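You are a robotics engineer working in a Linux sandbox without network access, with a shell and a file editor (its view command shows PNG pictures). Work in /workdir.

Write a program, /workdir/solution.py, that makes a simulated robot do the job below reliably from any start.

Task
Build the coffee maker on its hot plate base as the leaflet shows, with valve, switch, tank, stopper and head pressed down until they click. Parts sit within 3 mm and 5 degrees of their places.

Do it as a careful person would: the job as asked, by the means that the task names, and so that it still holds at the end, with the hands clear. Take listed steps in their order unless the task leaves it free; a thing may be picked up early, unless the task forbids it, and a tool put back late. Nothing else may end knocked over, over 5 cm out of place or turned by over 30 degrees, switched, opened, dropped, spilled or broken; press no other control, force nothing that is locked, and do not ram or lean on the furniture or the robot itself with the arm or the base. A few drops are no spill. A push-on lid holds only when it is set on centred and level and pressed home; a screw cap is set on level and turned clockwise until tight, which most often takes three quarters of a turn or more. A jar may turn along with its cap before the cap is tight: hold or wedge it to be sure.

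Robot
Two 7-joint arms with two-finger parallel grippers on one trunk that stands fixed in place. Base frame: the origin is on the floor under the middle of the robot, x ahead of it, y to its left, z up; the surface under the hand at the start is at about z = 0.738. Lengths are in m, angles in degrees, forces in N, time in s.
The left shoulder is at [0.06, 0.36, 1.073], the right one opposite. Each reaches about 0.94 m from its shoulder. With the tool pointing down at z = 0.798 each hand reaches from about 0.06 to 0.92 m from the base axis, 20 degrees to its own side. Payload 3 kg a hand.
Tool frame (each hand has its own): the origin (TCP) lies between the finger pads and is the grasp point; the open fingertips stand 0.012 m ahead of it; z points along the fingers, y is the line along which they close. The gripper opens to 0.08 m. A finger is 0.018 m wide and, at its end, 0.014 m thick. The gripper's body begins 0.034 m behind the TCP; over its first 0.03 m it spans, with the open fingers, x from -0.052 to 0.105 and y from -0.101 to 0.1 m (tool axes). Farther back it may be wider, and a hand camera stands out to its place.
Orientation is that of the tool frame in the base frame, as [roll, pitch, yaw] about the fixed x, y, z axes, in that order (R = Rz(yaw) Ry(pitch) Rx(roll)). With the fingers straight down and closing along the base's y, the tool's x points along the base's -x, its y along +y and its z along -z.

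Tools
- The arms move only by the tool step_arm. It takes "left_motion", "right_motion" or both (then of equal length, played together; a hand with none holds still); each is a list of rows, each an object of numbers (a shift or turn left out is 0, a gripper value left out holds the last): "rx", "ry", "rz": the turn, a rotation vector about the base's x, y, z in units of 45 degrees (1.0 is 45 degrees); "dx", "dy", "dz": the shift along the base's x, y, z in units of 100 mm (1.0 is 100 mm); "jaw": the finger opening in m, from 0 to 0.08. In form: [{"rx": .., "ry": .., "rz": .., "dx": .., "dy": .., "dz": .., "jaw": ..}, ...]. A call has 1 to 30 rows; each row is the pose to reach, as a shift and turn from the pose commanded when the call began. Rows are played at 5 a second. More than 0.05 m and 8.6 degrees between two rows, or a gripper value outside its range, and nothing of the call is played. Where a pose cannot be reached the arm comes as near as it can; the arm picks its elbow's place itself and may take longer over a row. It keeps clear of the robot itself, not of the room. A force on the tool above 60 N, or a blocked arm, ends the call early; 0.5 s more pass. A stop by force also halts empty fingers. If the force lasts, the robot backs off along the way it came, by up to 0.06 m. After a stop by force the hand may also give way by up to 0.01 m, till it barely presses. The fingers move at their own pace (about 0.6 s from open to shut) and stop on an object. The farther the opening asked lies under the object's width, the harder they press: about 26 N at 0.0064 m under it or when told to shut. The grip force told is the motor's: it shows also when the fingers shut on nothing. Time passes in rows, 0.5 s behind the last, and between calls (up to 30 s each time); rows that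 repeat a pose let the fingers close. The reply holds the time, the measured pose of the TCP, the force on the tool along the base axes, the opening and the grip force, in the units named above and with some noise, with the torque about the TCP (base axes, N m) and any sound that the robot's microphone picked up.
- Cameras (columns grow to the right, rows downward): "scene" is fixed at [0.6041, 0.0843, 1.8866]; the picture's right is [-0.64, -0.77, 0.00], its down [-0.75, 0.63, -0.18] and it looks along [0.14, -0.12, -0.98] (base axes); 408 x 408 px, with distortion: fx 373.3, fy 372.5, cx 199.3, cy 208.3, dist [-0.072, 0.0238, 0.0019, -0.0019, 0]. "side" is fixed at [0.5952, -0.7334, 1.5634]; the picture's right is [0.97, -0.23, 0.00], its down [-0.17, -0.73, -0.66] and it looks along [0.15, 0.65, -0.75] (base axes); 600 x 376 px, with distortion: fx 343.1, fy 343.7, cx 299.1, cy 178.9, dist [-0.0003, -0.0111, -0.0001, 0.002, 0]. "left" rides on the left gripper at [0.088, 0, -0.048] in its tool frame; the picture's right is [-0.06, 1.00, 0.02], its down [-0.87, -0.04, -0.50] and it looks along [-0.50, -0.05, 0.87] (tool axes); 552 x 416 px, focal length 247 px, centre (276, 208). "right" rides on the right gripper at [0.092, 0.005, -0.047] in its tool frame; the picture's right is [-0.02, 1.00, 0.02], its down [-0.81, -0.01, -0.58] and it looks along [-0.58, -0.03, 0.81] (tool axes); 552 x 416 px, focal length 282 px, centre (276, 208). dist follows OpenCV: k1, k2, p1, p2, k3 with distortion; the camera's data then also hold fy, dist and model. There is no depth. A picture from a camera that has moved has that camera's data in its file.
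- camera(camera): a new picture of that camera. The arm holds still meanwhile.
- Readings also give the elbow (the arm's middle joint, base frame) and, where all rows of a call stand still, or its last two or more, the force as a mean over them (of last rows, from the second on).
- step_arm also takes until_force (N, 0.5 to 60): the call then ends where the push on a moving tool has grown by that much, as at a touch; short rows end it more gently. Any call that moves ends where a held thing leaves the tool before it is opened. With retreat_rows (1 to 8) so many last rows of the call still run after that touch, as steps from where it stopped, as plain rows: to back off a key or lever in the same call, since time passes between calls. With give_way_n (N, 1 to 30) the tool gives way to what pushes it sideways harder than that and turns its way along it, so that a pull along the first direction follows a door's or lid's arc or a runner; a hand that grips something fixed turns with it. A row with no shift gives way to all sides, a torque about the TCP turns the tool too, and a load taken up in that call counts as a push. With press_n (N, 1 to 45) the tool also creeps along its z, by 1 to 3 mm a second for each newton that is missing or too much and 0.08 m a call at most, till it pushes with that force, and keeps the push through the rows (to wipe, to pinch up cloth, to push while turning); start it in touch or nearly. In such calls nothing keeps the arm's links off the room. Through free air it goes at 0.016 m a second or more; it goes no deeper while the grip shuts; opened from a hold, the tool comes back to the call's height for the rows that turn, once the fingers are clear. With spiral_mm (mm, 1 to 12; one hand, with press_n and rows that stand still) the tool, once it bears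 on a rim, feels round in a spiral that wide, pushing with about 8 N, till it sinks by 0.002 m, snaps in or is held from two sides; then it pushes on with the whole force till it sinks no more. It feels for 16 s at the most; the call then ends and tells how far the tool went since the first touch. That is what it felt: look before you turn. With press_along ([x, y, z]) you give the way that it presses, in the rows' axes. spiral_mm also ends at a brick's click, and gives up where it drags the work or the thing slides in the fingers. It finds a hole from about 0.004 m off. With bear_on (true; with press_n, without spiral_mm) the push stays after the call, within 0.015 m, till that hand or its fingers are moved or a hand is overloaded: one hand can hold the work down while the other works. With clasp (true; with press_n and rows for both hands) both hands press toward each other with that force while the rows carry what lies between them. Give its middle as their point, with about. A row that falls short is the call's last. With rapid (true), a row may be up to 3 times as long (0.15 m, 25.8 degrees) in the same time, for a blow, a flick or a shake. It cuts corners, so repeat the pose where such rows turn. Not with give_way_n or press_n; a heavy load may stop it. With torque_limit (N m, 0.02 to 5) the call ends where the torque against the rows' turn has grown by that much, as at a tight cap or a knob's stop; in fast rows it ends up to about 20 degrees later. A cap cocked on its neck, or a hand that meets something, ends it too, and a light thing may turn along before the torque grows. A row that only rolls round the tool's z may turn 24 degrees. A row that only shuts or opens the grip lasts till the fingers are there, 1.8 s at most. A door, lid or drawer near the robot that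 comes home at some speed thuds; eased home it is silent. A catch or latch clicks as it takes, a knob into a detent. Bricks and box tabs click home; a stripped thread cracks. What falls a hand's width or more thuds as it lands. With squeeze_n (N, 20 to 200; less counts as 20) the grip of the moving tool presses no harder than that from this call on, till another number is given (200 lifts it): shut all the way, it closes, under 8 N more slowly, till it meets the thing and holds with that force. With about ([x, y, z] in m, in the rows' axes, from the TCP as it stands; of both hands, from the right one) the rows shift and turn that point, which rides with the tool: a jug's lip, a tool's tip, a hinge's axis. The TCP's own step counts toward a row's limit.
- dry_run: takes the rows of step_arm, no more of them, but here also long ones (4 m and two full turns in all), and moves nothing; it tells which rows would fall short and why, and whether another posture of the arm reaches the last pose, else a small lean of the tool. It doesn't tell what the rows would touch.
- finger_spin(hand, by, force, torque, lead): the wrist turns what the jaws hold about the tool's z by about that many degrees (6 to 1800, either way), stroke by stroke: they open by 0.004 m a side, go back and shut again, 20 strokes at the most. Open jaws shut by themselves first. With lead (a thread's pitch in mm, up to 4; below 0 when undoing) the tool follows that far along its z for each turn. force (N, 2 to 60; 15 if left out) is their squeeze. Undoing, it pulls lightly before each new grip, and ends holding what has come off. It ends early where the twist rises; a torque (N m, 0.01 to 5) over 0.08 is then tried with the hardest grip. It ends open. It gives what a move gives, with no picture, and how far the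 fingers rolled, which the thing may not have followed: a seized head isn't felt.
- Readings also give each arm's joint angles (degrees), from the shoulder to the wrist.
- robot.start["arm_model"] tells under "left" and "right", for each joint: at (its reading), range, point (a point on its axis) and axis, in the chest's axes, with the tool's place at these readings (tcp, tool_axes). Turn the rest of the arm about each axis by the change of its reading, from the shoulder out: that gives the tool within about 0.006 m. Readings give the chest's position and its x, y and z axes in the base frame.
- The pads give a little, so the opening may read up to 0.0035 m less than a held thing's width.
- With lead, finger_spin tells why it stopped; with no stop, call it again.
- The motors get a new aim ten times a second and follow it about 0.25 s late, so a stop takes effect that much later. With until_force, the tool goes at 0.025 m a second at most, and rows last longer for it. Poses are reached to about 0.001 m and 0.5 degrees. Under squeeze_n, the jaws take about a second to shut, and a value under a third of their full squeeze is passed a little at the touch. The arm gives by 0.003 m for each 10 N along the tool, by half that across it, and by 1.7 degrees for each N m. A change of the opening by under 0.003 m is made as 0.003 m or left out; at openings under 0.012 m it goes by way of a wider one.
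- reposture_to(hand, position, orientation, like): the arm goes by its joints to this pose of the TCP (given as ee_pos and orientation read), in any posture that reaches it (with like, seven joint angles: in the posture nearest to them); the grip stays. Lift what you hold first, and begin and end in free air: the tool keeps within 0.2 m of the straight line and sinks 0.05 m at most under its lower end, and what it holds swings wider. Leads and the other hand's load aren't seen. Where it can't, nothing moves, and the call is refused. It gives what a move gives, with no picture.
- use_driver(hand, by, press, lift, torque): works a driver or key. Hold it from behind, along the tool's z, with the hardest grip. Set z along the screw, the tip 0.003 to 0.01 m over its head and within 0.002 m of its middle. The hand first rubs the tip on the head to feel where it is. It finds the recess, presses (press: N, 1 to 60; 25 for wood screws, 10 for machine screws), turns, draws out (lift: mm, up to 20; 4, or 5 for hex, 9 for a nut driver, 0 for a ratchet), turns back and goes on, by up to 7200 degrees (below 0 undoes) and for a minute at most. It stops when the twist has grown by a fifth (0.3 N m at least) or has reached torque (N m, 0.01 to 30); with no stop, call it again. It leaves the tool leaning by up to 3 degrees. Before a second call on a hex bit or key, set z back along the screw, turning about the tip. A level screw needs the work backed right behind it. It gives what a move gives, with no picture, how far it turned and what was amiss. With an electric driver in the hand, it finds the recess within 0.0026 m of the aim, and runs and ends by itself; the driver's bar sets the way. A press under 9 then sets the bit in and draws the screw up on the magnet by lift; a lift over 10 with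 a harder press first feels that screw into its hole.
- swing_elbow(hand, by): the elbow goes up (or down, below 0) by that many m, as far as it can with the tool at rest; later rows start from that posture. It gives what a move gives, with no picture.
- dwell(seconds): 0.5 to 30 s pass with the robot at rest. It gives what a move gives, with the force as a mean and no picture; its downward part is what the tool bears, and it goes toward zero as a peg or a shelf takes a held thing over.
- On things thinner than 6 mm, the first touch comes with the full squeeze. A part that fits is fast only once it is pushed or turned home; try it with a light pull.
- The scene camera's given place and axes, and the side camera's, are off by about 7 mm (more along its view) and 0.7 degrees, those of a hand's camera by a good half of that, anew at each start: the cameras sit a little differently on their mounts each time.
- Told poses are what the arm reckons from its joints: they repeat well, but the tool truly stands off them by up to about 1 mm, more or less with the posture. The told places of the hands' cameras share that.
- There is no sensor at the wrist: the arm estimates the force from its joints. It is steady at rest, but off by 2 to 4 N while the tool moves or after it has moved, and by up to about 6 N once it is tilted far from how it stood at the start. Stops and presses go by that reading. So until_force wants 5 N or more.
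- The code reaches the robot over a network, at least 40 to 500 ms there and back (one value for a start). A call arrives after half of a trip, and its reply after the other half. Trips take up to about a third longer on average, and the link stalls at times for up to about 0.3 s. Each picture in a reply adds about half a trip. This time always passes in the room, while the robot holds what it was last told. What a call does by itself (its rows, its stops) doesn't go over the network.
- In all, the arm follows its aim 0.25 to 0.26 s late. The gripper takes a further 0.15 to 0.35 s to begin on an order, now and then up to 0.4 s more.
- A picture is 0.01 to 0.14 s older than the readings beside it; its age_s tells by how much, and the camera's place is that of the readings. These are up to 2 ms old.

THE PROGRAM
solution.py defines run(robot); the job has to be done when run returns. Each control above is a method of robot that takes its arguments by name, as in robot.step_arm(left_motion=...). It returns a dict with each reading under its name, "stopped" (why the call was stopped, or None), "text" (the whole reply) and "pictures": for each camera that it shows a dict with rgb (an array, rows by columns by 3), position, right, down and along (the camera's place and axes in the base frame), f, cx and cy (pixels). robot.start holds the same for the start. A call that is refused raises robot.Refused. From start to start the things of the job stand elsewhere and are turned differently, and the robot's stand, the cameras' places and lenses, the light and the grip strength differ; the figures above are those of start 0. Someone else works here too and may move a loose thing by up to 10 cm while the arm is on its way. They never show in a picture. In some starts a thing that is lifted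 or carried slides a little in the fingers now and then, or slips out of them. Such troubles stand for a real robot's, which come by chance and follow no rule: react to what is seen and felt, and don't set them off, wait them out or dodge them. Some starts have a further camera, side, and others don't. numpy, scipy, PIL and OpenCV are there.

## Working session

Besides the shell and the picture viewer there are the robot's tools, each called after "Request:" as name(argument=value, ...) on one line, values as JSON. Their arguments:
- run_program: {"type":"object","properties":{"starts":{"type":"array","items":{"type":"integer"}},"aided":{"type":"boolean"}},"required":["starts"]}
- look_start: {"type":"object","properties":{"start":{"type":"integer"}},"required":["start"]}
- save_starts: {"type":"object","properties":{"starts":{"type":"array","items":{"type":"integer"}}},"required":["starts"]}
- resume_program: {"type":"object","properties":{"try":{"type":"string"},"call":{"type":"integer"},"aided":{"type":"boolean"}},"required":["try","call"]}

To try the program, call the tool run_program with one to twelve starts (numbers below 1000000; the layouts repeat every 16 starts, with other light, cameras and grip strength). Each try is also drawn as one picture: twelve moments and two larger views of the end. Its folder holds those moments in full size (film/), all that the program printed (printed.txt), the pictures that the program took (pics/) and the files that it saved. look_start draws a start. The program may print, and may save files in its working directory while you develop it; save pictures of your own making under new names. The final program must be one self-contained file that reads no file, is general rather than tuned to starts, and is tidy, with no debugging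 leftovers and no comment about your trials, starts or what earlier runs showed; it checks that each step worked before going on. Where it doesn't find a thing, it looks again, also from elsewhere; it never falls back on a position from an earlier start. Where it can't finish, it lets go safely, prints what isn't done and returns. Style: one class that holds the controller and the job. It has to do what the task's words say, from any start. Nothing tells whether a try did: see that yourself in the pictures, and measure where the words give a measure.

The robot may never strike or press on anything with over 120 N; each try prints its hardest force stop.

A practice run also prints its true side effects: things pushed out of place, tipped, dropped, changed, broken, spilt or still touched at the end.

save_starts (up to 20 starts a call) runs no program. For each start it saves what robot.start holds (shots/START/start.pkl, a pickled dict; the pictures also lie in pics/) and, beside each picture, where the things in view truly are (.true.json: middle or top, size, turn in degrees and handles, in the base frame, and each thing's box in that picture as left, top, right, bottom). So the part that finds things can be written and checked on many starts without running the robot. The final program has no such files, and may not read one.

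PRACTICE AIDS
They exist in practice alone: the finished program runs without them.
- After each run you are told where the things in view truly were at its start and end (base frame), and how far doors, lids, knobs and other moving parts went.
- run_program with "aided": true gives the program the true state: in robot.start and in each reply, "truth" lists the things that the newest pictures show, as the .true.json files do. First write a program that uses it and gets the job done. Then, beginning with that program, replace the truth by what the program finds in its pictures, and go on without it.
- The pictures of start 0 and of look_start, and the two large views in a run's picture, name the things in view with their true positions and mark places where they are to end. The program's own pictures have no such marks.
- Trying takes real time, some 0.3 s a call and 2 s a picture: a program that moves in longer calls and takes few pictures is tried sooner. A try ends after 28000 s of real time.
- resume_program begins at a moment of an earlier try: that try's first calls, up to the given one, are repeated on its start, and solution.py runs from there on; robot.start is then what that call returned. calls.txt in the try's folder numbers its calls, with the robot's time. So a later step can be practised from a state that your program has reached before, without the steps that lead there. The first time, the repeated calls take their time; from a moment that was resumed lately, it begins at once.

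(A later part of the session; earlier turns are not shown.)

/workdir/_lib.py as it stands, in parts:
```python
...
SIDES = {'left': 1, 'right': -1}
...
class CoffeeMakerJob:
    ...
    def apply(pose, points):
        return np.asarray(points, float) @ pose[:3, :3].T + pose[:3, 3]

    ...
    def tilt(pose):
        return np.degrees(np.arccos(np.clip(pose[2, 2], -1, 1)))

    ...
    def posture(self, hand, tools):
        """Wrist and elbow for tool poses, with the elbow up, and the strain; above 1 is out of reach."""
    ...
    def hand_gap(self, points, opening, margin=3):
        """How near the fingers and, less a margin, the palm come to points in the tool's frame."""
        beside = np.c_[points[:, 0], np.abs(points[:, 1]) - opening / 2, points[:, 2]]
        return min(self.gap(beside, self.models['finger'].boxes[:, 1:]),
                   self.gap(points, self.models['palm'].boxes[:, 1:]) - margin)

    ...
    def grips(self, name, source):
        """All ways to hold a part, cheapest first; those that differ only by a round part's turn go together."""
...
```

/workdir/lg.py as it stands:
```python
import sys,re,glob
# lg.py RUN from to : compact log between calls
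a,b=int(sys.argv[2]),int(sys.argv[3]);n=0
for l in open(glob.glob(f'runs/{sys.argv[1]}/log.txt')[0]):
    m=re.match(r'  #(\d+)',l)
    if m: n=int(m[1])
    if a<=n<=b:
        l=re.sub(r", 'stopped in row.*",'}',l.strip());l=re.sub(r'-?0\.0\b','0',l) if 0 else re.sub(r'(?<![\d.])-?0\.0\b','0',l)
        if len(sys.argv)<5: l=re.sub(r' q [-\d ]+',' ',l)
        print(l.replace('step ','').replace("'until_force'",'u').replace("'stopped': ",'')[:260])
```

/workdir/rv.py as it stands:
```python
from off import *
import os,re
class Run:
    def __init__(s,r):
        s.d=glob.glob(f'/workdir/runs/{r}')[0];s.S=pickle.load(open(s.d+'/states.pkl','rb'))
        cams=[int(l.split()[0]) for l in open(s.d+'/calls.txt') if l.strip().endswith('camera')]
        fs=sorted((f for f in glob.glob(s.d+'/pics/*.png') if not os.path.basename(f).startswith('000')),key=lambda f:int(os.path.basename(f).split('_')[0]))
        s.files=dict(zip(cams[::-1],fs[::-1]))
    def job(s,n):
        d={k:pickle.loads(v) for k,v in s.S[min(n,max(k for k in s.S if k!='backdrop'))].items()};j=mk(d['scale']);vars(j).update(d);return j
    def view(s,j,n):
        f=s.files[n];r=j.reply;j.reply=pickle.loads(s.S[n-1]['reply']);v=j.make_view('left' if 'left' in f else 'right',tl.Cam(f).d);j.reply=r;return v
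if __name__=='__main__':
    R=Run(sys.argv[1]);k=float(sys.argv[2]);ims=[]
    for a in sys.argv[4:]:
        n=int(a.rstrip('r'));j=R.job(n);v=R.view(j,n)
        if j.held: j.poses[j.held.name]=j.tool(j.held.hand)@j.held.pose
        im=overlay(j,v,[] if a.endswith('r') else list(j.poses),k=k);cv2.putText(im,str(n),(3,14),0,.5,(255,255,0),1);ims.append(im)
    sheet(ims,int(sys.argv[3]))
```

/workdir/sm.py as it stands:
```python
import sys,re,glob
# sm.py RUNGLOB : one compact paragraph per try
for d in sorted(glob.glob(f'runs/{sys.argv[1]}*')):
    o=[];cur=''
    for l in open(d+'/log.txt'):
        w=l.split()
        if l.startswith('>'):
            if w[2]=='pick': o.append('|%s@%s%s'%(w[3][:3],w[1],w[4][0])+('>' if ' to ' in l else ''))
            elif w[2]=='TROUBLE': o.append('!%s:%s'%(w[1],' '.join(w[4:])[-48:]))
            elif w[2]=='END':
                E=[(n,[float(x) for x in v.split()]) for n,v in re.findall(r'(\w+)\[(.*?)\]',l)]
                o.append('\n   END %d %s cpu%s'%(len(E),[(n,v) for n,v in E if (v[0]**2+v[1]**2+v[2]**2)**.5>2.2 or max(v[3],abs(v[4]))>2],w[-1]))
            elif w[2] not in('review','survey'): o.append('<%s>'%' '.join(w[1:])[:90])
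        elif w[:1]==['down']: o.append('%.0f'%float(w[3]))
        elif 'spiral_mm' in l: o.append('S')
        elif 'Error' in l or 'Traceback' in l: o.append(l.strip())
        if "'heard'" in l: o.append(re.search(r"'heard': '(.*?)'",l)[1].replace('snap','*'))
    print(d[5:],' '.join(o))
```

Request:
run_program(starts=[129,131,132,133], aided=true)

```text
start 129: the program ran to its end; ended at 294 s after 114 calls; force stops 0; side effects: none; picture: runs/029_start129/film.png
truly, at the start (base frame, m): hot plate base middle [0.701, 0.149, 0.76], turned -69.0 degrees; riser tube middle [0.876, 0.175, 0.842], turned -82.0 degrees; steel jug middle [0.801, -0.027, 0.786], turned -68.0 degrees; filter cone middle [0.817, -0.235, 0.768], turned -110.0 degrees; mesh filter middle [0.697, -0.259, 0.766], turned -92.0 degrees; spray arm middle [0.624, -0.059, 0.748], turned -78.0 degrees; top cover middle [0.618, 0.512, 0.753], turned -56.0 degrees; inlet valve middle [0.597, 0.327, 0.759], turned -82.0 degrees; rocker switch middle [0.696, -0.015, 0.754], turned -73.0 degrees; water tank middle [0.756, 0.354, 0.817], turned -77.0 degrees; jug stopper middle [0.717, -0.13, 0.752], turned -88.0 degrees; brew head middle [0.828, 0.538, 0.763], turned -90.0 degrees
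truly, at the end (base frame, m): hot plate base middle [0.701, 0.149, 0.76], turned -69.0 degrees; riser tube middle [0.876, 0.175, 0.842], turned -82.0 degrees; steel jug middle [0.801, -0.027, 0.786], turned -68.0 degrees; filter cone middle [0.817, -0.235, 0.768], turned -110.0 degrees; mesh filter middle [0.697, -0.259, 0.766], turned -92.0 degrees; spray arm middle [0.624, -0.059, 0.748], turned -78.0 degrees; top cover middle [0.618, 0.512, 0.753], turned -56.0 degrees; inlet valve middle [0.637, 0.267, 0.748], turned -111.0 degrees; rocker switch middle [0.679, 0.052, 0.772], turned -69.0 degrees; water tank middle [0.756, 0.354, 0.817], turned -77.0 degrees; jug stopper middle [0.717, -0.13, 0.752], turned -88.0 degrees; brew head middle [0.828, 0.538, 0.763], turned -90.0 degrees
valve: stopped in row 5 (left hand): the held thing left the tool; the commanded pose is now the measured one
valve: the valve slipped out
valve: there is no way to take it
valve: there is no way to take it
valve: there is no way to take it
valve: there is no way to take it
valve: there is no way to take it
valve: there is no way to take it
Not done: valve, tube, tank, jug, stopper, head, cone, mesh, arm, cover

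start 131: the program ran to its end; ended at 972 s after 541 calls; force stops 0; side effects: none; picture: runs/029_start131/film.png
truly, at the start (base frame, m): hot plate base middle [0.691, -0.07, 0.757], turned -103.0 degrees; riser tube middle [0.87, -0.08, 0.838], turned -97.0 degrees; steel jug middle [0.743, -0.284, 0.783], turned -98.0 degrees; filter cone middle [0.763, -0.432, 0.765], turned -103.0 degrees; mesh filter middle [0.605, -0.449, 0.763], turned -113.0 degrees; spray arm middle [0.556, -0.296, 0.745], turned -95.0 degrees; top cover middle [0.703, 0.303, 0.751], turned -107.0 degrees; inlet valve middle [0.64, 0.139, 0.757], turned -97.0 degrees; rocker switch middle [0.681, -0.232, 0.752], turned -130.0 degrees; water tank middle [0.795, 0.138, 0.813], turned -110.0 degrees; jug stopper middle [0.655, -0.312, 0.749], turned -117.0 degrees; brew head middle [0.932, 0.293, 0.76], turned -59.0 degrees; leaflet middle [0.972, -0.368, 0.88], turned -108.0 degrees
truly, at the end (base frame, m): hot plate base middle [0.689, -0.07, 0.757], turned -102.0 degrees; riser tube middle [0.702, -0.006, 0.852], turned -124.0 degrees; steel jug middle [0.677, -0.126, 0.817], turned -102.0 degrees; filter cone middle [0.682, -0.106, 0.91], turned -83.0 degrees; mesh filter middle [0.682, -0.106, 0.912], turned -102.0 degrees; spray arm middle [0.691, -0.059, 0.946], turned -102.0 degrees; top cover middle [0.69, -0.069, 0.963], turned -101.0 degrees; inlet valve middle [0.669, 0.001, 0.771], turned -109.0 degrees; rocker switch middle [0.62, -0.138, 0.769], turned -102.0 degrees; water tank middle [0.702, -0.006, 0.845], turned -102.0 degrees; jug stopper middle [0.681, -0.107, 0.865], turned 81.0 degrees; brew head middle [0.689, -0.068, 0.934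], turned -101.0 degrees
stopper: None
stopper: the stopper slipped out
head: None
head: the head slipped out
cone: None
cone: the cone slipped out
mesh: None
mesh: the mesh slipped out
arm: None
arm: the arm slipped out
cover: None
cover: the cover slipped out
cover: stopped in row 7 (left hand): the held thing left the tool; the commanded pose is now the measured one
cover: the cover slipped out
The coffee maker is built.

start 132: the program ran to its end; ended at 1019 s after 580 calls; force stops 0; side effects: none; picture: runs/029_start132/film.png
truly, at the start (base frame, m): hot plate base middle [0.728, 0.038, 0.768], turned -78.0 degrees; riser tube middle [0.895, 0.034, 0.847], turned -91.0 degrees; steel jug middle [0.791, -0.192, 0.793], turned -88.0 degrees; filter cone middle [0.777, -0.382, 0.776], turned -71.0 degrees; mesh filter middle [0.613, -0.316, 0.774], turned -79.0 degrees; spray arm middle [0.61, -0.121, 0.756], turned -92.0 degrees; top cover middle [0.731, 0.392, 0.761], turned -94.0 degrees; inlet valve middle [0.642, 0.227, 0.767], turned -91.0 degrees; rocker switch middle [0.728, -0.136, 0.762], turned -53.0 degrees; water tank middle [0.805, 0.243, 0.823], turned -63.0 degrees; jug stopper middle [0.691, -0.219, 0.76], turned -88.0 degrees; brew head middle [0.91, 0.407, 0.771], turned -104.0 degrees
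truly, at the end (base frame, m): hot plate base middle [0.727, 0.038, 0.768], turned -78.0 degrees; riser tube middle [0.713, 0.101, 0.861], turned -154.0 degrees; steel jug middle [0.74, -0.017, 0.827], turned -77.0 degrees; filter cone middle [0.736, 0.002, 0.919], turned -21.0 degrees; mesh filter middle [0.736, 0.003, 0.921], turned -78.0 degrees; spray arm middle [0.725, 0.049, 0.955], turned -77.0 degrees; top cover middle [0.727, 0.04, 0.972], turned -78.0 degrees; inlet valve middle [0.681, 0.094, 0.782], turned -78.0 degrees; rocker switch middle [0.692, -0.051, 0.779], turned -77.0 degrees; water tank middle [0.714, 0.101, 0.855], turned -78.0 degrees; jug stopper middle [0.735, 0.002, 0.875], turned -29.0 degrees; brew head middle [0.727, 0.04, 0.943], turned -78.0 degrees
switch: stopped in row 3 (right hand): the held thing left the tool; the commanded pose is now the measured one
switch: the switch slipped out
stopper: the stopper is not where it was
stopper: None
stopper: the stopper slipped out
head: None
head: the head slipped out
cone: the cone slipped out
cone: None
cone: the cone slipped out
mesh: None
mesh: the mesh slipped out
arm: None
arm: the arm slipped out
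cover: None
cover: the cover slipped out
The coffee maker is built.

start 133: the program ran to its end; ended at 1054 s after 537 calls; force stops 0; side effects: none; picture: runs/029_start133/film.png
truly, at the start (base frame, m): hot plate base middle [0.71, 0.087, 0.754], turned -104.0 degrees; riser tube middle [0.862, 0.109, 0.838], turned -85.0 degrees; steel jug middle [0.857, -0.06, 0.78], turned -90.0 degrees; filter cone middle [0.825, -0.278, 0.762], turned -62.0 degrees; mesh filter middle [0.702, -0.329, 0.76], turned -111.0 degrees; spray arm middle [0.602, -0.144, 0.741], turned -88.0 degrees; top cover middle [0.603, 0.486, 0.747], turned -69.0 degrees; inlet valve middle [0.59, 0.274, 0.753], turned -85.0 degrees; rocker switch middle [0.684, -0.048, 0.748], turned -48.0 degrees; water tank middle [0.771, 0.312, 0.812], turned -98.0 degrees; jug stopper middle [0.73, -0.153, 0.745], turned -95.0 degrees; brew head middle [0.819, 0.477, 0.757], turned -84.0 degrees
truly, at the end (base frame, m): hot plate base middle [0.71, 0.086, 0.754], turned -104.0 degrees; riser tube middle [0.727, 0.152, 0.852], turned -41.0 degrees; steel jug middle [0.695, 0.029, 0.816], turned -104.0 degrees; filter cone middle [0.7, 0.049, 0.913], turned -42.0 degrees; mesh filter middle [0.701, 0.049, 0.915], turned -105.0 degrees; spray arm middle [0.712, 0.098, 0.951], turned -105.0 degrees; top cover middle [0.711, 0.088, 0.969], turned -105.0 degrees; inlet valve middle [0.692, 0.161, 0.768], turned -83.0 degrees; rocker switch middle [0.635, 0.018, 0.765], turned -104.0 degrees; water tank middle [0.727, 0.152, 0.845], turned -104.0 degrees; jug stopper middle [0.7, 0.049, 0.867], turned -19.0 degrees; brew head middle [0.71, 0.088, 0.939], turned -105.0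 degrees
jug: the jug slipped out
stopper: None
stopper: the stopper slipped out
head: None
head: the head slipped out
cone: None
cone: the cone slipped out
mesh: None
mesh: the mesh slipped out
arm: None
arm: the arm slipped out
cover: None
cover: the cover slipped out
The coffee maker is built.
```

```bash
cd /workdir && export OMP_NUM_THREADS=1 && python3 sm.py 029 && python3 lg.py 029_start129 60 84 | cut -c1-170 | grep -v sight_ && python3 rv.py 029_start129 1 2 78 80 112 113
```

```text
029_start129 |swi@32l 2 * |val@63l !75:tool; the commanded pose is now the measured one <81 true valve [637.0 267.0 748.0] 90 seen [637.5 267.5 746.4] 90> !81:there is no way to take it <87 true valve [637.0 267.0 748.0] 90 seen [637.3 267.2 746.4] 90> !87:there is no way to take it <93 true valve [637.0 267.0 748.0] 90 seen [637.4 267.0 746.4] 90> !93:there is no way to take it <99 true valve [637.0 267.0 748.0] 90 seen [637.6 267.1 746.4] 90> !99:there is no way to take it <105 true valve [637.0 267.0 748.0] 90 seen [637.7 267.1 746.4] 90> !105:there is no way to take it <111 true valve [637.0 267.0 748.0] 90 seen [637.1 266.8 746.4] 90> !111:there is no way to take it 
   END 1 [] cpu125
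029_start131 |jug@32r> |swi@52r 2 * |val@82l 13 10 9 * |tub@121r -0 |tan@149l 168 1 * |jug@186r -0 |sto@214r <226 TEST DROP stopper [655.1 -264.4 854.8 -0.3 -0.1 -150.2]> thud !228:None <234 true stopper [655.0 -264.0 749.0] 0 seen [654.6 -264.8 748.8] 0> |sto@234r 1 * |hea@266l> <280 TEST DROP head [873.2 178.4 790.3 -0.0 -0.3 -95.0]> !282:None <288 true head [874.0 179.0 760.0] 0 seen [872.6 178.8 760.2] 0> |hea@288l 2 * |con@325r <337 TEST DROP cone [740.8 -431.0 882.7 -0.1 0.3 -120.0]> thud !339:None <345 true cone [741.0 -431.0 765.0] 0 seen [741.1 -430.9 764.9] 0> |con@345r 1 |mes@371r <383 TEST DROP mesh [605.1 -448.6 911.8 0.4 0.1 -113.1]> thud !385:None <391 true mesh [605.0 -449.0 763.0] 0 seen [605.1 -448.5 763.2] 0> |mes@391r 1 |arm@417r <429 TEST DROP arm [581.6 -290.6 883.5 -0.1 0.2 -95.1]> thud !431:None <437 true arm [582.0 -290.0 745.0] 0 seen [581.6 -290.3 745.2] 0> |arm@437r 1 1 |cov@464l <478 TEST DROP cover [702.1 302.8 911.5 0.2 0.1 -106.7]> thud !480:None <486 true cover [704.0 303.0 751.0] 0 seen [703.6 302.0 750.3] 0> |cov@486l thud !498:tool; the commanded pose is now the measured one <504 true cover [703.0 304.0 751.0] 0 seen [702.7 303.4 750.3] 0> |cov@504l 0 
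   END 11 [] cpu127
029_start132 |jug@32r> |swi@54r !66:tool; the commanded pose is now the measured one <72 true switch [727.0 -133.0 762.0] 0 seen [726.6 -132.1 762.2] 0> |swi@72r 2 * |val@101l 13 6 * 2 |tub@136l 0 |tan@162l 166 2 * |jug@197r 0 |sto@225r !229:the stopper is not where it was <235 true stopper [742.0 -230.0 760.0] 0 seen [741.5 -230.1 759.7] 0> |sto@235r <247 TEST DROP stopper [751.9 -173.8 858.2 0.2 -0.2 -118.3]> thud !249:None <255 true stopper [752.0 -174.0 760.0] 0 seen [751.8 -174.2 759.7] 0> |sto@255r 1 * <284 nudge stopper> |hea@303l> <317 TEST DROP head [892.5 403.8 884.7 -3.2 4.6 -102.6]> thud !319:None <325 true head [889.0 401.0 771.0] 0 seen [889.0 401.1 771.0] 0> |hea@325l 0 * |con@361r !372:the cone slipped out <378 true cone [782.0 -355.0 776.0] 0 seen [782.1 -354.2 775.7] 0> |con@378r <390 TEST DROP cone [782.1 -354.5 894.6 -0.0 0.0 -120.1]> thud !392:None <398 true cone [782.0 -355.0 776.0] 0 seen [781.8 -354.4 775.7] 0> |con@398r 1 |mes@424r <436 TEST DROP mesh [646.3 -312.8 915.5 -0.1 0.2 -78.7]> thud !438:None <444 true mesh [646.0 -313.0 774.0] 0 seen [645.9 -312.8 773.9] 0> |mes@444r 0 |arm@470l <484 TEST DROP arm [593.1 -139.7 895.5 -0.2 0.2 -92.1]> thud !486:None <494 true arm [593.0 -138.0 756.0] 0 seen [593.0 -137.5 756.1] 0> |arm@494l 1 0 |cov@523l <535 TEST DROP cover [729.7 393.0 922.8 -0.2 0.2 -93.4]> thud !537:None <543 true cover [729.0 392.0 761.0] 0 seen [728.6 392.1 761.2] 0> |cov@543l 0 
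   END 11 [] cpu147
029_start133 |swi@32r 1 * |val@64l 12 12 * |tub@100l -0 |tan@126l 176 2 * |jug@160r !173:the jug slipped out <179 true jug [821.0 -20.0 780.0] 0 seen [821.5 -19.0 779.9] 0> |jug@179r 1 |sto@205r <217 TEST DROP stopper [729.5 -153.8 864.4 -0.1 0.1 -180.0]> thud !219:None <225 true stopper [730.0 -154.0 745.0] 0 seen [729.7 -153.7 744.8] 0> |sto@225r 1 * <255 nudge stopper> |hea@274l <288 TEST DROP head [799.4 473.0 878.8 0.1 0.1 -83.6]> thud !290:None <296 true head [798.0 473.0 757.0] 0 seen [798.3 473.8 756.7] 0> |hea@296l 2 * |con@333r <345 TEST DROP cone [824.9 -277.9 878.4 0.1 0.1 -120.1]> thud !347:None <353 true cone [826.0 -273.0 762.0] 0 seen [825.1 -272.5 761.7] 0> |con@353r 1 |mes@379r <391 TEST DROP mesh [702.2 -328.6 907.3 -0.1 0.1 -110.9]> thud !393:None <399 true mesh [702.0 -328.0 760.0] 0 seen [701.8 -328.1 759.8] 0> |mes@399r 1 |arm@425l <439 TEST DROP arm [588.6 -166.7 879.8 0.1 -0.1 -88.5]> thud !441:None <449 true arm [589.0 -167.0 741.0] 0 seen [588.9 -166.1 741.0] 0> |arm@449l 5 4 |cov@480l thud <492 TEST DROP cover [602.1 486.6 902.0 0.3 0.3 -69.1]> !494:None <500 true cover [605.0 488.0 747.0] 0 seen [604.3 487.7 746.4] 0> |cov@500l 1 
   END 11 [] cpu120
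#60 l 5 [-26.4 -14.0 45.3]  -> [654.5 38.8 885.4] F [1.4 -1.3 0.4] w80.1 g0 
#61 cam left
#62 l 12 [1.4 29.2 0]  -> [655.4 67.9 885.0] F [1.4 -1.5 0.7] w80.1 g0 
#63 cam left
<genexpr> switch 0.98 152 [-0.2 -0.7 0.5 0 0 -1.0]
<genexpr> switch 0.99 153 [0 -0.1 0.7 0 0 -0.7]
> 63 review switch [-0.2 -0.2 0.9 -0.1 0.2 -0.5] true [0 -0.4 0.7 0 0] True
> 63 pick valve left 10 [0 0 28.8 0 5.0 0]
#64 l 14 [-57.9 259.4 -54.6]  -> [597.7 327.7 830.3] F [0.6 0.2 0.8] w24.1 g0 
#65 cam left
#66 l 6 [-0.8 -0.4 -32.0]  -> [596.9 326.8 799.3] F [1.0 -1.5 1.2] w24.1 g0 
#67 cam left
#68 l 3 [-0.1 0 -4.0]  -> [597.1 326.8 794.0] F [1.6 -1.8 0.4] w24.1 g0 
#69 l 8 [0 0 -21.5] {u: 8} -> [596.7 327.0 773.0] F [1.3 -1.1 1.7] w24.1 g0 
#70 l 3 [0 0.3 -2.1] {u: 8} -> [596.7 326.8 771.0] F [0.9 -1.4 1.2] w24.1 g0 
#71 l 3 [0 0 0] {'squeeze_n': 20} -> [596.6 326.8 771.0] F [0.9 -1.4 1.3] w13.6 g22 
#72 l 3 [0 0 0] {'squeeze_n': 200} -> [596.6 326.8 771.0] F [0.9 -1.4 1.3] w13.6 g22 
#73 l 8 [0 0 60.0]  -> [596.5 327.4 831.3] F [0 -2.3 1.7] w13.6 g22 
#74 cam left
check_grip valve 1.00 52 [-0.2 0 -0.1 0 -0.1 0]
#75 l 8 [47.7 -128.4 -0.5]  -> [634.1 227.6 831.0] F [1.2 -0.5 0.8] w0 g17 {'the held thing left the tool'}
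> 75 TROUBLE valve stopped in row 5 (left hand): the held thing left the tool; the commanded pose is now the measured one
#76 l 7 [-92.8 -33.1 119.4]  -> [541.3 194.8 950.1] F [1.9 -0.8 0.3] w80.1 g0 
#77 cam left
#78 l 7 [137.8 27.9 60.5]  -> [678.7 222.6 1010.4] F [1.0 -1.5 0.7] w80.1 g0 
#79 cam left
#80 l 8 [-20.3 -144.9 -58.1]  -> [658.5 76.8 953.0] F [1.8 -0.2 0.7] w80.1 g0 
#81 cam left
search valve 0.25 223 [627.0 264.8 741.5 0 0 0]
search valve 0.96 205 [622.3 273.1 746.5 16.0 89.0 -16.0]
search_fallen valve 0.96 205 [-0.1 0 0 -0.3 0.9 0]
> 81 true valve [637.0 267.0 748.0] 90 seen [637.5 267.5 746.4] 90
> 81 TROUBLE valve there is no way to take it
#82 l 5 [-11.9 45.6 0]  -> [646.5 122.9 952.5] F [1.7 -1.0 1.9] w80.1 g0 
#83 cam left
#84 l 8 [-117.6 116.9 -2.4]  -> [528.9 239.6 950.3] F [1.4 -1.0 0.8] w80.1 g0 Traceback (most recent call last):
  File "/workdir/rv.py", line 16, in <module>
    n=int(a.rstrip('r'));j=R.job(n);v=R.view(j,n)
                                      ~~~~~~^^^^^
  File "/workdir/rv.py", line 12, in view
    f=s.files[n];r=j.reply;j.reply=pickle.loads(s.S[n-1]['reply']);v=j.make_view('left' if 'left' in f else 'right',tl.Cam(f).d);j.reply=r;return v
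      ~~~~~~~^^^
KeyError: 78
```

```bash
cd /workdir && export OMP_NUM_THREADS=1 && python3 rv.py 029_start129 1 2 79 85 && cat t18.py && python3 t18.py 029_start129 82 valve 30 | cut -c1-160 | head -50; cat t11.py
```

```text
from rv import *
R=Run(sys.argv[1]);j=R.job(int(sys.argv[2]));j.backdrop=R.S['backdrop'];n=sys.argv[3]
src=j.poses[n];cloud=j.obstacles(j.poses,without=n,grain=3.);print(src[:3,3],j.yaw(src),j.table,j.scale)
for al in j.grips(n,src)[:int(sys.argv[4])]:
    g=al[0];t=src@g.pose
    print(g.kind,'%.0f'%(180-j.tilt(t)),t[:3,2],'tip %.1f palm %.0f'%(j.tip_height(t,g.opening),j.palm_height(t)),*['%s st %.2f gap %.0f r %.0f/%.0f'%(h[0],j.posture(h,t).strain[0],j.clearance(h,t,g.opening,cloud),j.rate(h,g,src,60,cloud),j.rate(h,g,j.seat(n),40,cloud)) for h in SIDES])
[622.28 273.14 746.51] -20.43082863198204 739.5263507894941 0.9834287480657702
(0, 0) 90 [-0.94  0.35  0.  ] tip 0.8 palm -106 l st 2.83 gap -106 r inf/inf r st 4.40 gap -106 r inf/inf
(0, 180) 90 [-0.94  0.35  0.  ] tip 0.8 palm -52 l st 2.83 gap -52 r inf/inf r st 4.40 gap -52 r inf/inf
(0, 180) 85 [-0.93  0.35 -0.09] tip 0.8 palm -42 l st 2.65 gap -48 r inf/inf r st 4.29 gap -48 r inf/inf
(0, 0) 85 [-0.93  0.35 -0.09] tip 0.8 palm -101 l st 2.65 gap -101 r inf/inf r st 4.29 gap -101 r inf/inf
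(0, 180) 80 [-0.92  0.34 -0.17] tip 0.8 palm -35 l st 2.46 gap -47 r inf/inf r st 4.17 gap -47 r inf/inf
(0, 0) 80 [-0.92  0.34 -0.17] tip 0.8 palm -95 l st 2.46 gap -95 r inf/inf r st 4.17 gap -95 r inf/inf
(0, 180) 75 [-0.91  0.34 -0.26] tip 0.8 palm -30 l st 2.25 gap -37 r inf/inf r st 4.04 gap -37 r inf/inf
(0, 0) 75 [-0.91  0.34 -0.26] tip 0.8 palm -89 l st 2.25 gap -89 r inf/inf r st 4.04 gap -89 r inf/inf
(0, 180) 70 [-0.88  0.33 -0.34] tip 0.8 palm -24 l st 2.02 gap -33 r inf/inf r st 3.91 gap -33 r inf/inf
(0, 0) 70 [-0.88  0.33 -0.34] tip 0.8 palm -82 l st 2.02 gap -82 r inf/inf r st 3.91 gap -82 r inf/inf
(0, 180) 65 [-0.85  0.32 -0.42] tip 0.8 palm -18 l st 1.78 gap -28 r inf/inf r st 3.77 gap -28 r inf/inf
(0, 0) 65 [-0.85  0.32 -0.42] tip 0.8 palm -74 l st 1.78 gap -74 r inf/inf r st 3.77 gap -74 r inf/inf
(0, 180) 60 [-0.81  0.3  -0.5 ] tip 0.8 palm -12 l st 1.54 gap -25 r inf/inf r st 3.63 gap -25 r inf/inf
(0, 0) 60 [-0.81  0.3  -0.5 ] tip 0.8 palm -65 l st 1.54 gap -65 r inf/inf r st 3.63 gap -65 r inf/inf
(0, 180) 55 [-0.77  0.29 -0.57] tip 0.8 palm -6 l st 1.28 gap -27 r inf/inf r st 3.49 gap -27 r inf/inf
(0, 0) 55 [-0.77  0.29 -0.57] tip 0.8 palm -57 l st 1.28 gap -57 r inf/inf r st 3.49 gap -57 r inf/inf
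(0, 180) 50 [-0.72  0.27 -0.64] tip 0.8 palm -0 l st 1.01 gap -28 r inf/inf r st 3.34 gap -28 r inf/inf
(0, 0) 50 [-0.72  0.27 -0.64] tip 0.8 palm -47 l st 1.01 gap -47 r inf/inf r st 3.34 gap -47 r inf/inf
(0, 180) 45 [-0.66  0.25 -0.71] tip 0.8 palm 6 l st 0.73 gap -29 r inf/inf r st 3.19 gap -29 r inf/inf
(0, 0) 45 [-0.66  0.25 -0.71] tip 0.8 palm -38 l st 0.78 gap -38 r inf/inf r st 3.19 gap -38 r inf/inf
(0, 180) 40 [-0.6   0.22 -0.77] tip 0.8 palm 12 l st 0.45 gap -31 r inf/inf r st 3.04 gap -31 r inf/inf
(0, 0) 40 [-0.6   0.22 -0.77] tip 0.8 palm -28 l st 0.78 gap -31 r inf/inf r st 3.04 gap -31 r inf/inf
(0, 180) 35 [-0.54  0.2  -0.82] tip 0.8 palm 18 l st 0.16 gap -34 r inf/inf r st 2.90 gap -34 r inf/inf
(0, 0) 35 [-0.54  0.2  -0.82] tip 0.8 palm -18 l st 0.77 gap -34 r inf/inf r st 2.90 gap -34 r inf/inf
(0, 180) 30 [-0.47  0.17 -0.87] tip 0.8 palm 24 l st 0.00 gap -35 r inf/inf r st 2.75 gap -35 r inf/inf
(0, 0) 30 [-0.47  0.17 -0.87] tip 0.8 palm -8 l st 0.78 gap -35 r inf/inf r st 2.75 gap -35 r inf/inf
(0, 180) 25 [-0.4   0.15 -0.91] tip 0.8 palm 29 l st 0.00 gap -35 r inf/inf r st 2.61 gap -35 r inf/inf
(0, 0) 25 [-0.4   0.15 -0.91] tip 0.8 palm 3 l st 0.78 gap -35 r inf/inf r st 2.61 gap -35 r inf/inf
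(0, 180) 20 [-0.32  0.12 -0.94] tip 0.8 palm 35 l st 0.00 gap -35 r inf/inf r st 2.48 gap -35 r inf/inf
(0, 0) 20 [-0.32  0.12 -0.94] tip 0.8 palm 13 l st 0.78 gap -35 r inf/inf r st 2.48 gap -35 r inf/inf
from tplan import *
# t11.py parts reps layouts.. : random fallen parts: can the planner get them to the seat?
ims=[]
def draw(j,n,w):
    im=np.full((200,400,3),255,np.uint8)
    for m,c in [(None,j.backdrop)]+[(m,j.apply(p,j.models[m].cloud)) for m,p in j.poses.items()]:
        u=((650-c[:,1])/3).astype(int).clip(0,399);v=((1100-c[:,0])/3).astype(int).clip(0,199);im[v,u]=(255,0,0) if m==n else (0,0,200) if m=='tank' else (120,120,120)
    cv2.putText(im,w,(3,195),0,.4,(0,0,0),1);return im
for s in map(int,sys.argv[3:]):
    rng=np.random.default_rng(s);j=world(s);o=[];t=time.time()
    for n in PARTS:
        if n[:2] in sys.argv[1]:
          keep=dict(j.poses);tree=KDTree(j.obstacles(j.poses,without=n,grain=3.)[:,:2])
          for rep in range(int(sys.argv[2])):
            j.poses=dict(keep)
            for _ in range(999):
                R=j.fallen_poses(n);r=R[0] if n=='tube' else R[rng.integers(len(R))]
                if j.tilt(r)>120: continue
                p=j.shift(*keep[n][:2,3]+rng.normal(0,35,2))@j.turn(z=rng.uniform(0,360))@r
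                if tree.query(j.apply(p,j.models[n].cloud)[:,:2])[0].min()>5: break
            j.poses[n]=p;w=n[:2]+'%d:'%j.tilt(p);im=draw(j,n,'')
            for k in range(4):
                q=j.plan(n,j.poses)
                if q: w+='%d/%d'%(180-j.tilt(j.poses[n]@q.pick.pose),180-j.tilt(j.seat(n)@q.place.pose));break
                try: q=j.detour(n);m,spot=q.name,q.spot
                except RuntimeError: w+='FAIL';break
                w+=('[%s]'%m[:3] if m!=n else 'U' if j.tilt(spot)<12 else 'T');j.poses[m]=j.upright(spot) if j.tilt(spot)<12 else spot
                if n in TWOFOLD and j.tilt(j.poses[n])<12 and abs(j.yaw(np.linalg.inv(j.seat(n))@j.poses[n]))>90: j.poses[n]=j.poses[n]@j.turn(z=180)
            o.append(w)
            if '/' not in w: cv2.putText(im,f'{s} {w}',(3,195),0,.4,(0,0,0),1);ims.append(im)
          j.poses=keep
        j.poses[n]=j.seat(n);j.built.append(n)
    print(s,*o,'%.0fs'%(time.time()-t),flush=True)
if ims: sheet(ims[:9],3,'/workdir/pics/f_%s.png'%sys.argv[1])
```

View /workdir/pics/m.png

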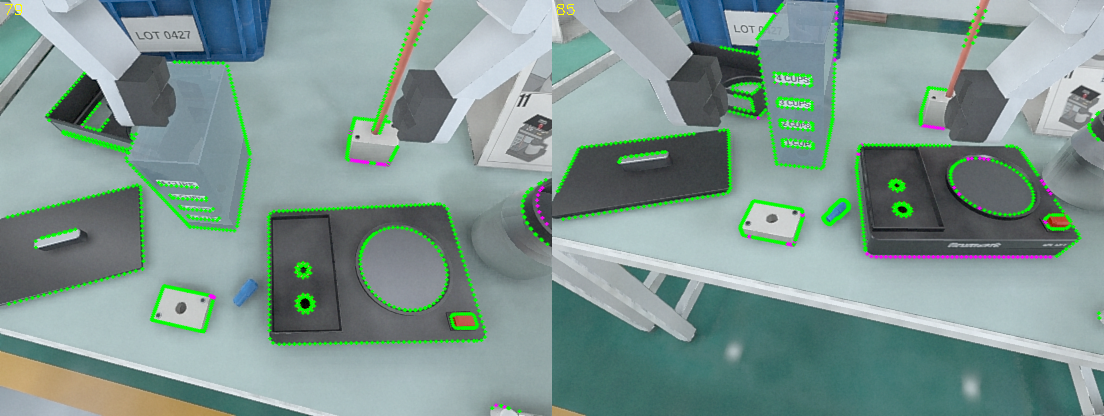

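```bash
cd /workdir && export OMP_NUM_THREADS=1 && cat > t25.py <<'E'
# t25.py RUN call part : per grip, the gap to each neighbour
from rv import *
R=Run(sys.argv[1]);j=R.job(int(sys.argv[2]));j.backdrop=R.S['backdrop'];n=sys.argv[3]
src=j.poses[n]
for al in sorted(j.grips(n,src),key=lambda a:a[0].kind):
    g=al[0];t=src@g.pose;lean=180-j.tilt(t)
    if lean>46 or round(lean)%15: continue
    gaps={m:j.hand_gap(j.apply(np.linalg.inv(t)@p,j.models[m].cloud),g.opening) for m,p in j.poses.items() if m!=n}
    print(g.kind,'%.0f'%lean,t[:2,2],'st %.2f %.2f'%tuple(j.posture(h,t).strain[0] for h in SIDES),{m:round(float(v),1) for m,v in gaps.items() if v<8})
E
python3 t25.py 029_start129 82 valve; grep -n "finger\|palm" -A3 src/a_shapes.py | head -30
```

```text
(0, 0) 45 [-0.66  0.25] st 0.78 3.19 {'base': -22.7, 'tank': -30.5}
(0, 0) 30 [-0.47  0.17] st 0.78 2.75 {'base': -22.7, 'tank': -34.8}
(0, 0) 15 [-0.24  0.09] st 0.79 2.35 {'base': -12.6, 'tank': -30.4}
(0, 0) 0 [-0.  0.] st 0.85 2.01 {'base': -7.3, 'tank': -14.3}
(0, 0) 15 [ 0.24 -0.09] st 1.31 1.75 {'base': -3.5, 'tank': -2.6}
(0, 0) 30 [ 0.47 -0.17] st 1.36 1.59 {'base': -0.7, 'valve stand': 7.3}
(0, 0) 45 [ 0.66 -0.25] st 1.96 1.53 {'base': 0.6, 'valve stand': -5.9}
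(0, 180) 45 [-0.66  0.25] st 0.73 3.19 {'base': -19.4, 'tank': -30.5}
(0, 180) 30 [-0.47  0.17] st 0.00 2.75 {'base': -7.6, 'tank': -34.8}
(0, 180) 15 [-0.24  0.09] st 0.00 2.35 {'base': -8.1, 'tank': -30.4}
(0, 180) 0 [-0.  0.] st 0.61 2.01 {'base': -7.3, 'tank': -14.3}
(0, 180) 15 [ 0.24 -0.09] st 1.31 1.75 {'base': -3.5, 'tank': -2.6}
(0, 180) 30 [ 0.47 -0.17] st 1.36 1.59 {'base': -0.7, 'valve stand': 3.9}
(0, 180) 45 [ 0.66 -0.25] st 1.96 1.53 {'base': 0.6, 'valve stand': 5.1}
(1, 0) 45 [-0.66  0.25] st 0.78 3.12 {'base': -23.6, 'tank': -33.6}
(1, 0) 30 [-0.47  0.17] st 0.78 2.69 {'base': -23.6, 'tank': -34.7}
(1, 0) 15 [-0.24  0.09] st 0.79 2.29 {'base': -14.0, 'tank': -25.7}
(1, 0) 0 [-0.  0.] st 0.86 1.96 {'base': -3.5, 'tank': -9.0}
(1, 0) 15 [ 0.24 -0.09] st 1.36 1.71 {'base': -0.3, 'tank': 2.7}
(1, 0) 30 [ 0.47 -0.17] st 1.48 1.55 {'base': 3.6, 'valve stand': 7.4}
(1, 0) 45 [ 0.66 -0.25] st 1.97 1.50 {'base': 5.9, 'valve stand': -0.9}
(1, 180) 45 [-0.66  0.25] st 0.61 3.12 {'base': -18.8, 'tank': -33.6}
(1, 180) 30 [-0.47  0.17] st 0.00 2.69 {'base': -10.1, 'tank': -34.7}
(1, 180) 15 [-0.24  0.09] st 0.00 2.29 {'base': -7.9, 'tank': -25.7}
(1, 180) 0 [-0.  0.] st 0.64 1.96 {'base': -3.5, 'tank': -9.0}
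(1, 180) 15 [ 0.24 -0.09] st 1.33 1.71 {'base': -0.3, 'tank': 2.7}
(1, 180) 30 [ 0.47 -0.17] st 1.48 1.55 {'base': 3.6, 'valve stand': 7.4}
(1, 180) 45 [ 0.66 -0.25] st 1.97 1.50 {'base': 5.9, 'valve stand': 1.2}
120:    'finger': [
121-        ('box', 'unknown', (-10.5, 10.5), (-1, 15.5), (-11, 11.5)),
122-        ('box', 'unknown', (-11.5, 11.5), (4, 22), (-20, -9)),
123-        ('box', 'unknown', (-12.5, 12.5), (6, 28), (-45, -18)),
--
125:    'palm': [
126-        ('box', 'unknown', (-22, 22), (-102, 102), (-50, -34)),
127-        ('box', 'unknown', (-32, 32), (-104, 104), (-125, -50)),
128-        ('box', 'unknown', (-53, -20), (-20, 20), (-90, -43)),
```

```bash
cd /workdir && cat tplan.py && sed -n 30,75p src/a_shapes.py && grep -n "def set_scale" -A48 src/b_vision.py
```

```text
from off import *
import os
def world(s):
    T=tl.truth(s);tab=np.mean([T[l]['foot_top_z'][0]*1000 for n,l in LONG.items() if n not in('valve','tube')])
    j=mk(tscale(T),tab);j.poses=tposes(j,T);j.reply=tl.start(s);j.built=['base']
    for n in LONG: j.poses[n][2,3]=tab+2.8*(n in('valve','tube'))
    for n in('valve','tube'): j.poses[n+' stand']=j.poses[n]@j.shift(z=-2.8)
    j.room=ConvexHull(np.vstack([j.apply(p,j.models[n].cloud[::9]) for n,p in j.poses.items()])[:,:2]).equations
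    if os.path.exists(f'pics/back{s}.pkl'): j.backdrop,j.room=pickle.load(open(f'pics/back{s}.pkl','rb'))
    return j
if __name__=='__main__':
  for s in map(int,sys.argv[1:]):
    j=world(s);t=time.time();o=[]
    for n in PARTS:
        p=j.plan(n,j.poses)
        if not p:
            try:
                q=j.detour(n);m,spot=q.name,q.spot;o.append('[%s %s%.0f->%d,%d]'%(m,q.hand[0],q.cost,*spot[:2,3]));j.poses[m]=spot;p=j.plan(n,j.poses)
            except RuntimeError: pass
        if p:
            a,b=j.poses[n]@p.pick.pose,j.seat(n)@p.place.pose
            o.append('%s:%s%.0f/%d'%(n[:2],p.hand[0],p.cost,round(180-j.tilt(a)))+('R' if n=='jug' and p.pick.width<8 else ''))
        else: o.append(n[:3]+':NONE')
        j.poses[n]=j.seat(n);j.built.append(n)
    print(s,*o,'%.0fs'%(time.time()-t),flush=True)
    'yellow': ((-0.82, 0.28, -0.62), (0.48, 0.19, 0.3)), 'clear': ((-0.18, -0.045, 0.115), (0.36, 0.065, 0.065)),
    'blue': ((-0.13, -0.18, 0.36), (0.3, 0.2, 0.19)), 'navy': ((-0.7, -0.45, 0.65), (0.45, 0.28, 0.28)),
    'paper': ((0, 0.11, 0.02), (1.2, 0.06, 0.06)), 'table': ((0, 0, 0), (0.35, 0.035, 0.035)),
}

# Solids are ('box', colour, x range, y range, z range[, corner radius]),
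# ('frame', colour, x range, y range, z range, wall) and ('lathe', colour, (x, y), [(r, z), ...]).
# The machine's x runs from the tank to the hot plate; the first solid has the part's main colour.
SHAPES = {
    'base': [
        ('box', 'black', (-105.3, 105.3), (-73.2, 73.2), (0, 32.6), 8.3),
        ('frame', 'black', (-102.7, -31.6), (-63.8, 63.8), (32.6, 39.7), 2.3),
        ('lathe', 'black', (39.2, 0), [(49.3, 32.6), (49.3, 37.2), (44.7, 37.2), (44.7, 32.6)]),
        ('lathe', 'grey', (39.2, 0), [(0, 35.9), (44.7, 35.9)]),
        ('lathe', 'copper', (-67.3, 0), [(5.1, 33.1), (8.3, 33.1)]),
        ('lathe', 'hole', (-67.3, 0), [(0, 33.1), (5.1, 33.1)]),
        ('lathe', 'copper', (-67.3, -35.2), [(6.8, 33.1), (9.5, 33.1)]),
        ('lathe', 'hole', (-67.3, -35.2), [(0, 33.1), (6.8, 33.1)]),
        ('box', 'hole', (73.4, 94.2), (-63.3, -48.1), (30, 32.7)),
    ],
    'switch': [
        ('box', 'red', (-9.3, 9.3), (-6.2, 6.2), (19.3, 26.1), 3),
        ('box', 'red', (-7.7, 7.7), (-4.8, 4.8), (26.1, 27.8)),
        ('box', 'black', (-11.6, 11.6), (-8.7, 8.7), (15.8, 19.3)),
        ('box', 'black', (-9.6, 9.6), (-6.6, 6.6), (0, 15.8)),
    ],
    'valve': [
        ('lathe', 'blue', (0, 0), [(0, 0), (5.7, 0), (5.7, 13.4), (7.1, 13.4), (7.1, 30.2), (5.1, 33), (0, 33)]),
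    ],
    'tube': [
        ('lathe', 'copper', (0, 0), [(0, 0), (4.8, 0), (4.8, 201), (0, 201)]),
    ],
    'tank': [
        ('frame', 'clear', (-32.1, 32.1), (-60.4, 60.4), (0, 155.8), 2.3),
        ('box', 'clear', (-32.1, 32.1), (-60.4, 60.4), (0, 2.2)),
        ('lathe', 'gap', (0, 0), [(0, 2.4), (6.4, 2.4)]),
        ('lathe', 'gap', (0, -35.2), [(0, 2.4), (8.4, 2.4)]),
        *[('box', 'white', (-19.5, 19.5), (-60.7, -60), (z, z + 10.4)) for z in (33.2, 60.6, 87.9, 115.3)],
    ],
    'jug': [
        ('lathe', 'black', (0, 0), [(37.9, 79.5), (37.9, 92.4), (34, 92.4), (34, 79.4)]),
        ('box', 'black', (36.1, 79.5), (-7.9, 7.9), (78.7, 90.3)),
        ('box', 'black', (70.5, 83.9), (-8.8, 8.8), (25, 87.3), 4.7),
        ('lathe', 'steel', (0, 0), [(0, 0), (44, 0), (44, 60), (37.9, 79.5)]),
        ('lathe', 'silver', (0, 0), [(0, 2), (42, 2), (42, 60), (36, 79.5)]),
    ],
96:    def set_scale(self, scale):
97-        self.scale = scale
98-        self.models = {name: self.build_model(solids, 1.0 if name in ('finger', 'palm') else scale)
99-                       for name, solids in SHAPES.items()}
100-
101-    @staticmethod
102-    def hit_boxes(low, high, origin, rays):
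103-        """The distance along each ray to each box; infinite where it misses."""
104-        near, far = -np.inf, np.inf
105-        for axis in range(3):
106-            slope = 1 / (rays[:, axis, None] + 1e-12)
107-            a, b = (low[:, axis] - origin[axis]) * slope, (high[:, axis] - origin[axis]) * slope
108-            near, far = np.maximum(near, np.minimum(a, b)), np.minimum(far, np.maximum(a, b))
109-        return np.where((near <= far) & (far > 0), near, np.inf)
110-
111-    @staticmethod
112-    def hit_bands(bands, origin, rays):
113-        _, x, y, r0, z0, r1, z1 = bands.T
114-        dx, dy, dz = rays.T[:, :, None]
115-        ox, oy, oz = origin[0] - x, origin[1] - y, origin[2]
116-        flat = np.abs(z1 - z0) < 0.01
117-        slope = np.where(flat, 0, r1 - r0) / np.where(flat, 1, z1 - z0)
118-        radius = r0 + slope * (oz - z0)
119-        a = dx * dx + dy * dy - (slope * dz) ** 2 + 1e-12
120-        b = ox * dx + oy * dy - radius * slope * dz
121-        square = b * b - a * (ox * ox + oy * oy - radius ** 2)
122-        root = np.sqrt(np.maximum(square, 0))
123-        t = (z0 - oz) / (dz + 1e-12)
124-        r = np.hypot(ox + t * dx, oy + t * dy)
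125-        best = np.where(flat & (t > 0) & ((r - r0) * (r - r1) <= 0), t, np.inf)
126-        for t in ((-b - root) / a, (-b + root) / a):
127-            z = oz + t * dz
128-            best = np.where(~flat & (square > 0) & (t > 0) & (t < best) & ((z - z0) * (z - z1) <= 0), t, best)
129-        return best
130-
131-    def cast(self, things, origin, rays):
132-        """For each ray the colour that it meets, and which primitive of the first thing (else -1)."""
133-        depth = np.where(rays[:, 2] < 0, (self.table - 1 - origin[2]) / (rays[:, 2] - 1e-12), np.inf)
134-        colour = np.where(depth < 3000, TABLE, UNKNOWN)
135-        depth = np.full(len(rays), np.inf)
136-        primitive = np.full(len(rays), -1)
137-        for number, (name, pose) in enumerate(things):
138-            model = self.models[name]
139-            start, local = (origin - pose[:3, 3]) @ pose[:3, :3], rays @ pose[:3, :3]
140-            near = np.flatnonzero(self.hit_boxes(model.low[None] - 1, model.high[None] + 1, start, local)[:, 0] < depth)
141-            if not len(near):
142-                continue
143-            hits = np.c_[self.hit_boxes(model.boxes[:, 1:4], model.boxes[:, 4:], start, local[near]),
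144-                         self.hit_bands(model.bands, start, local[near])]
```

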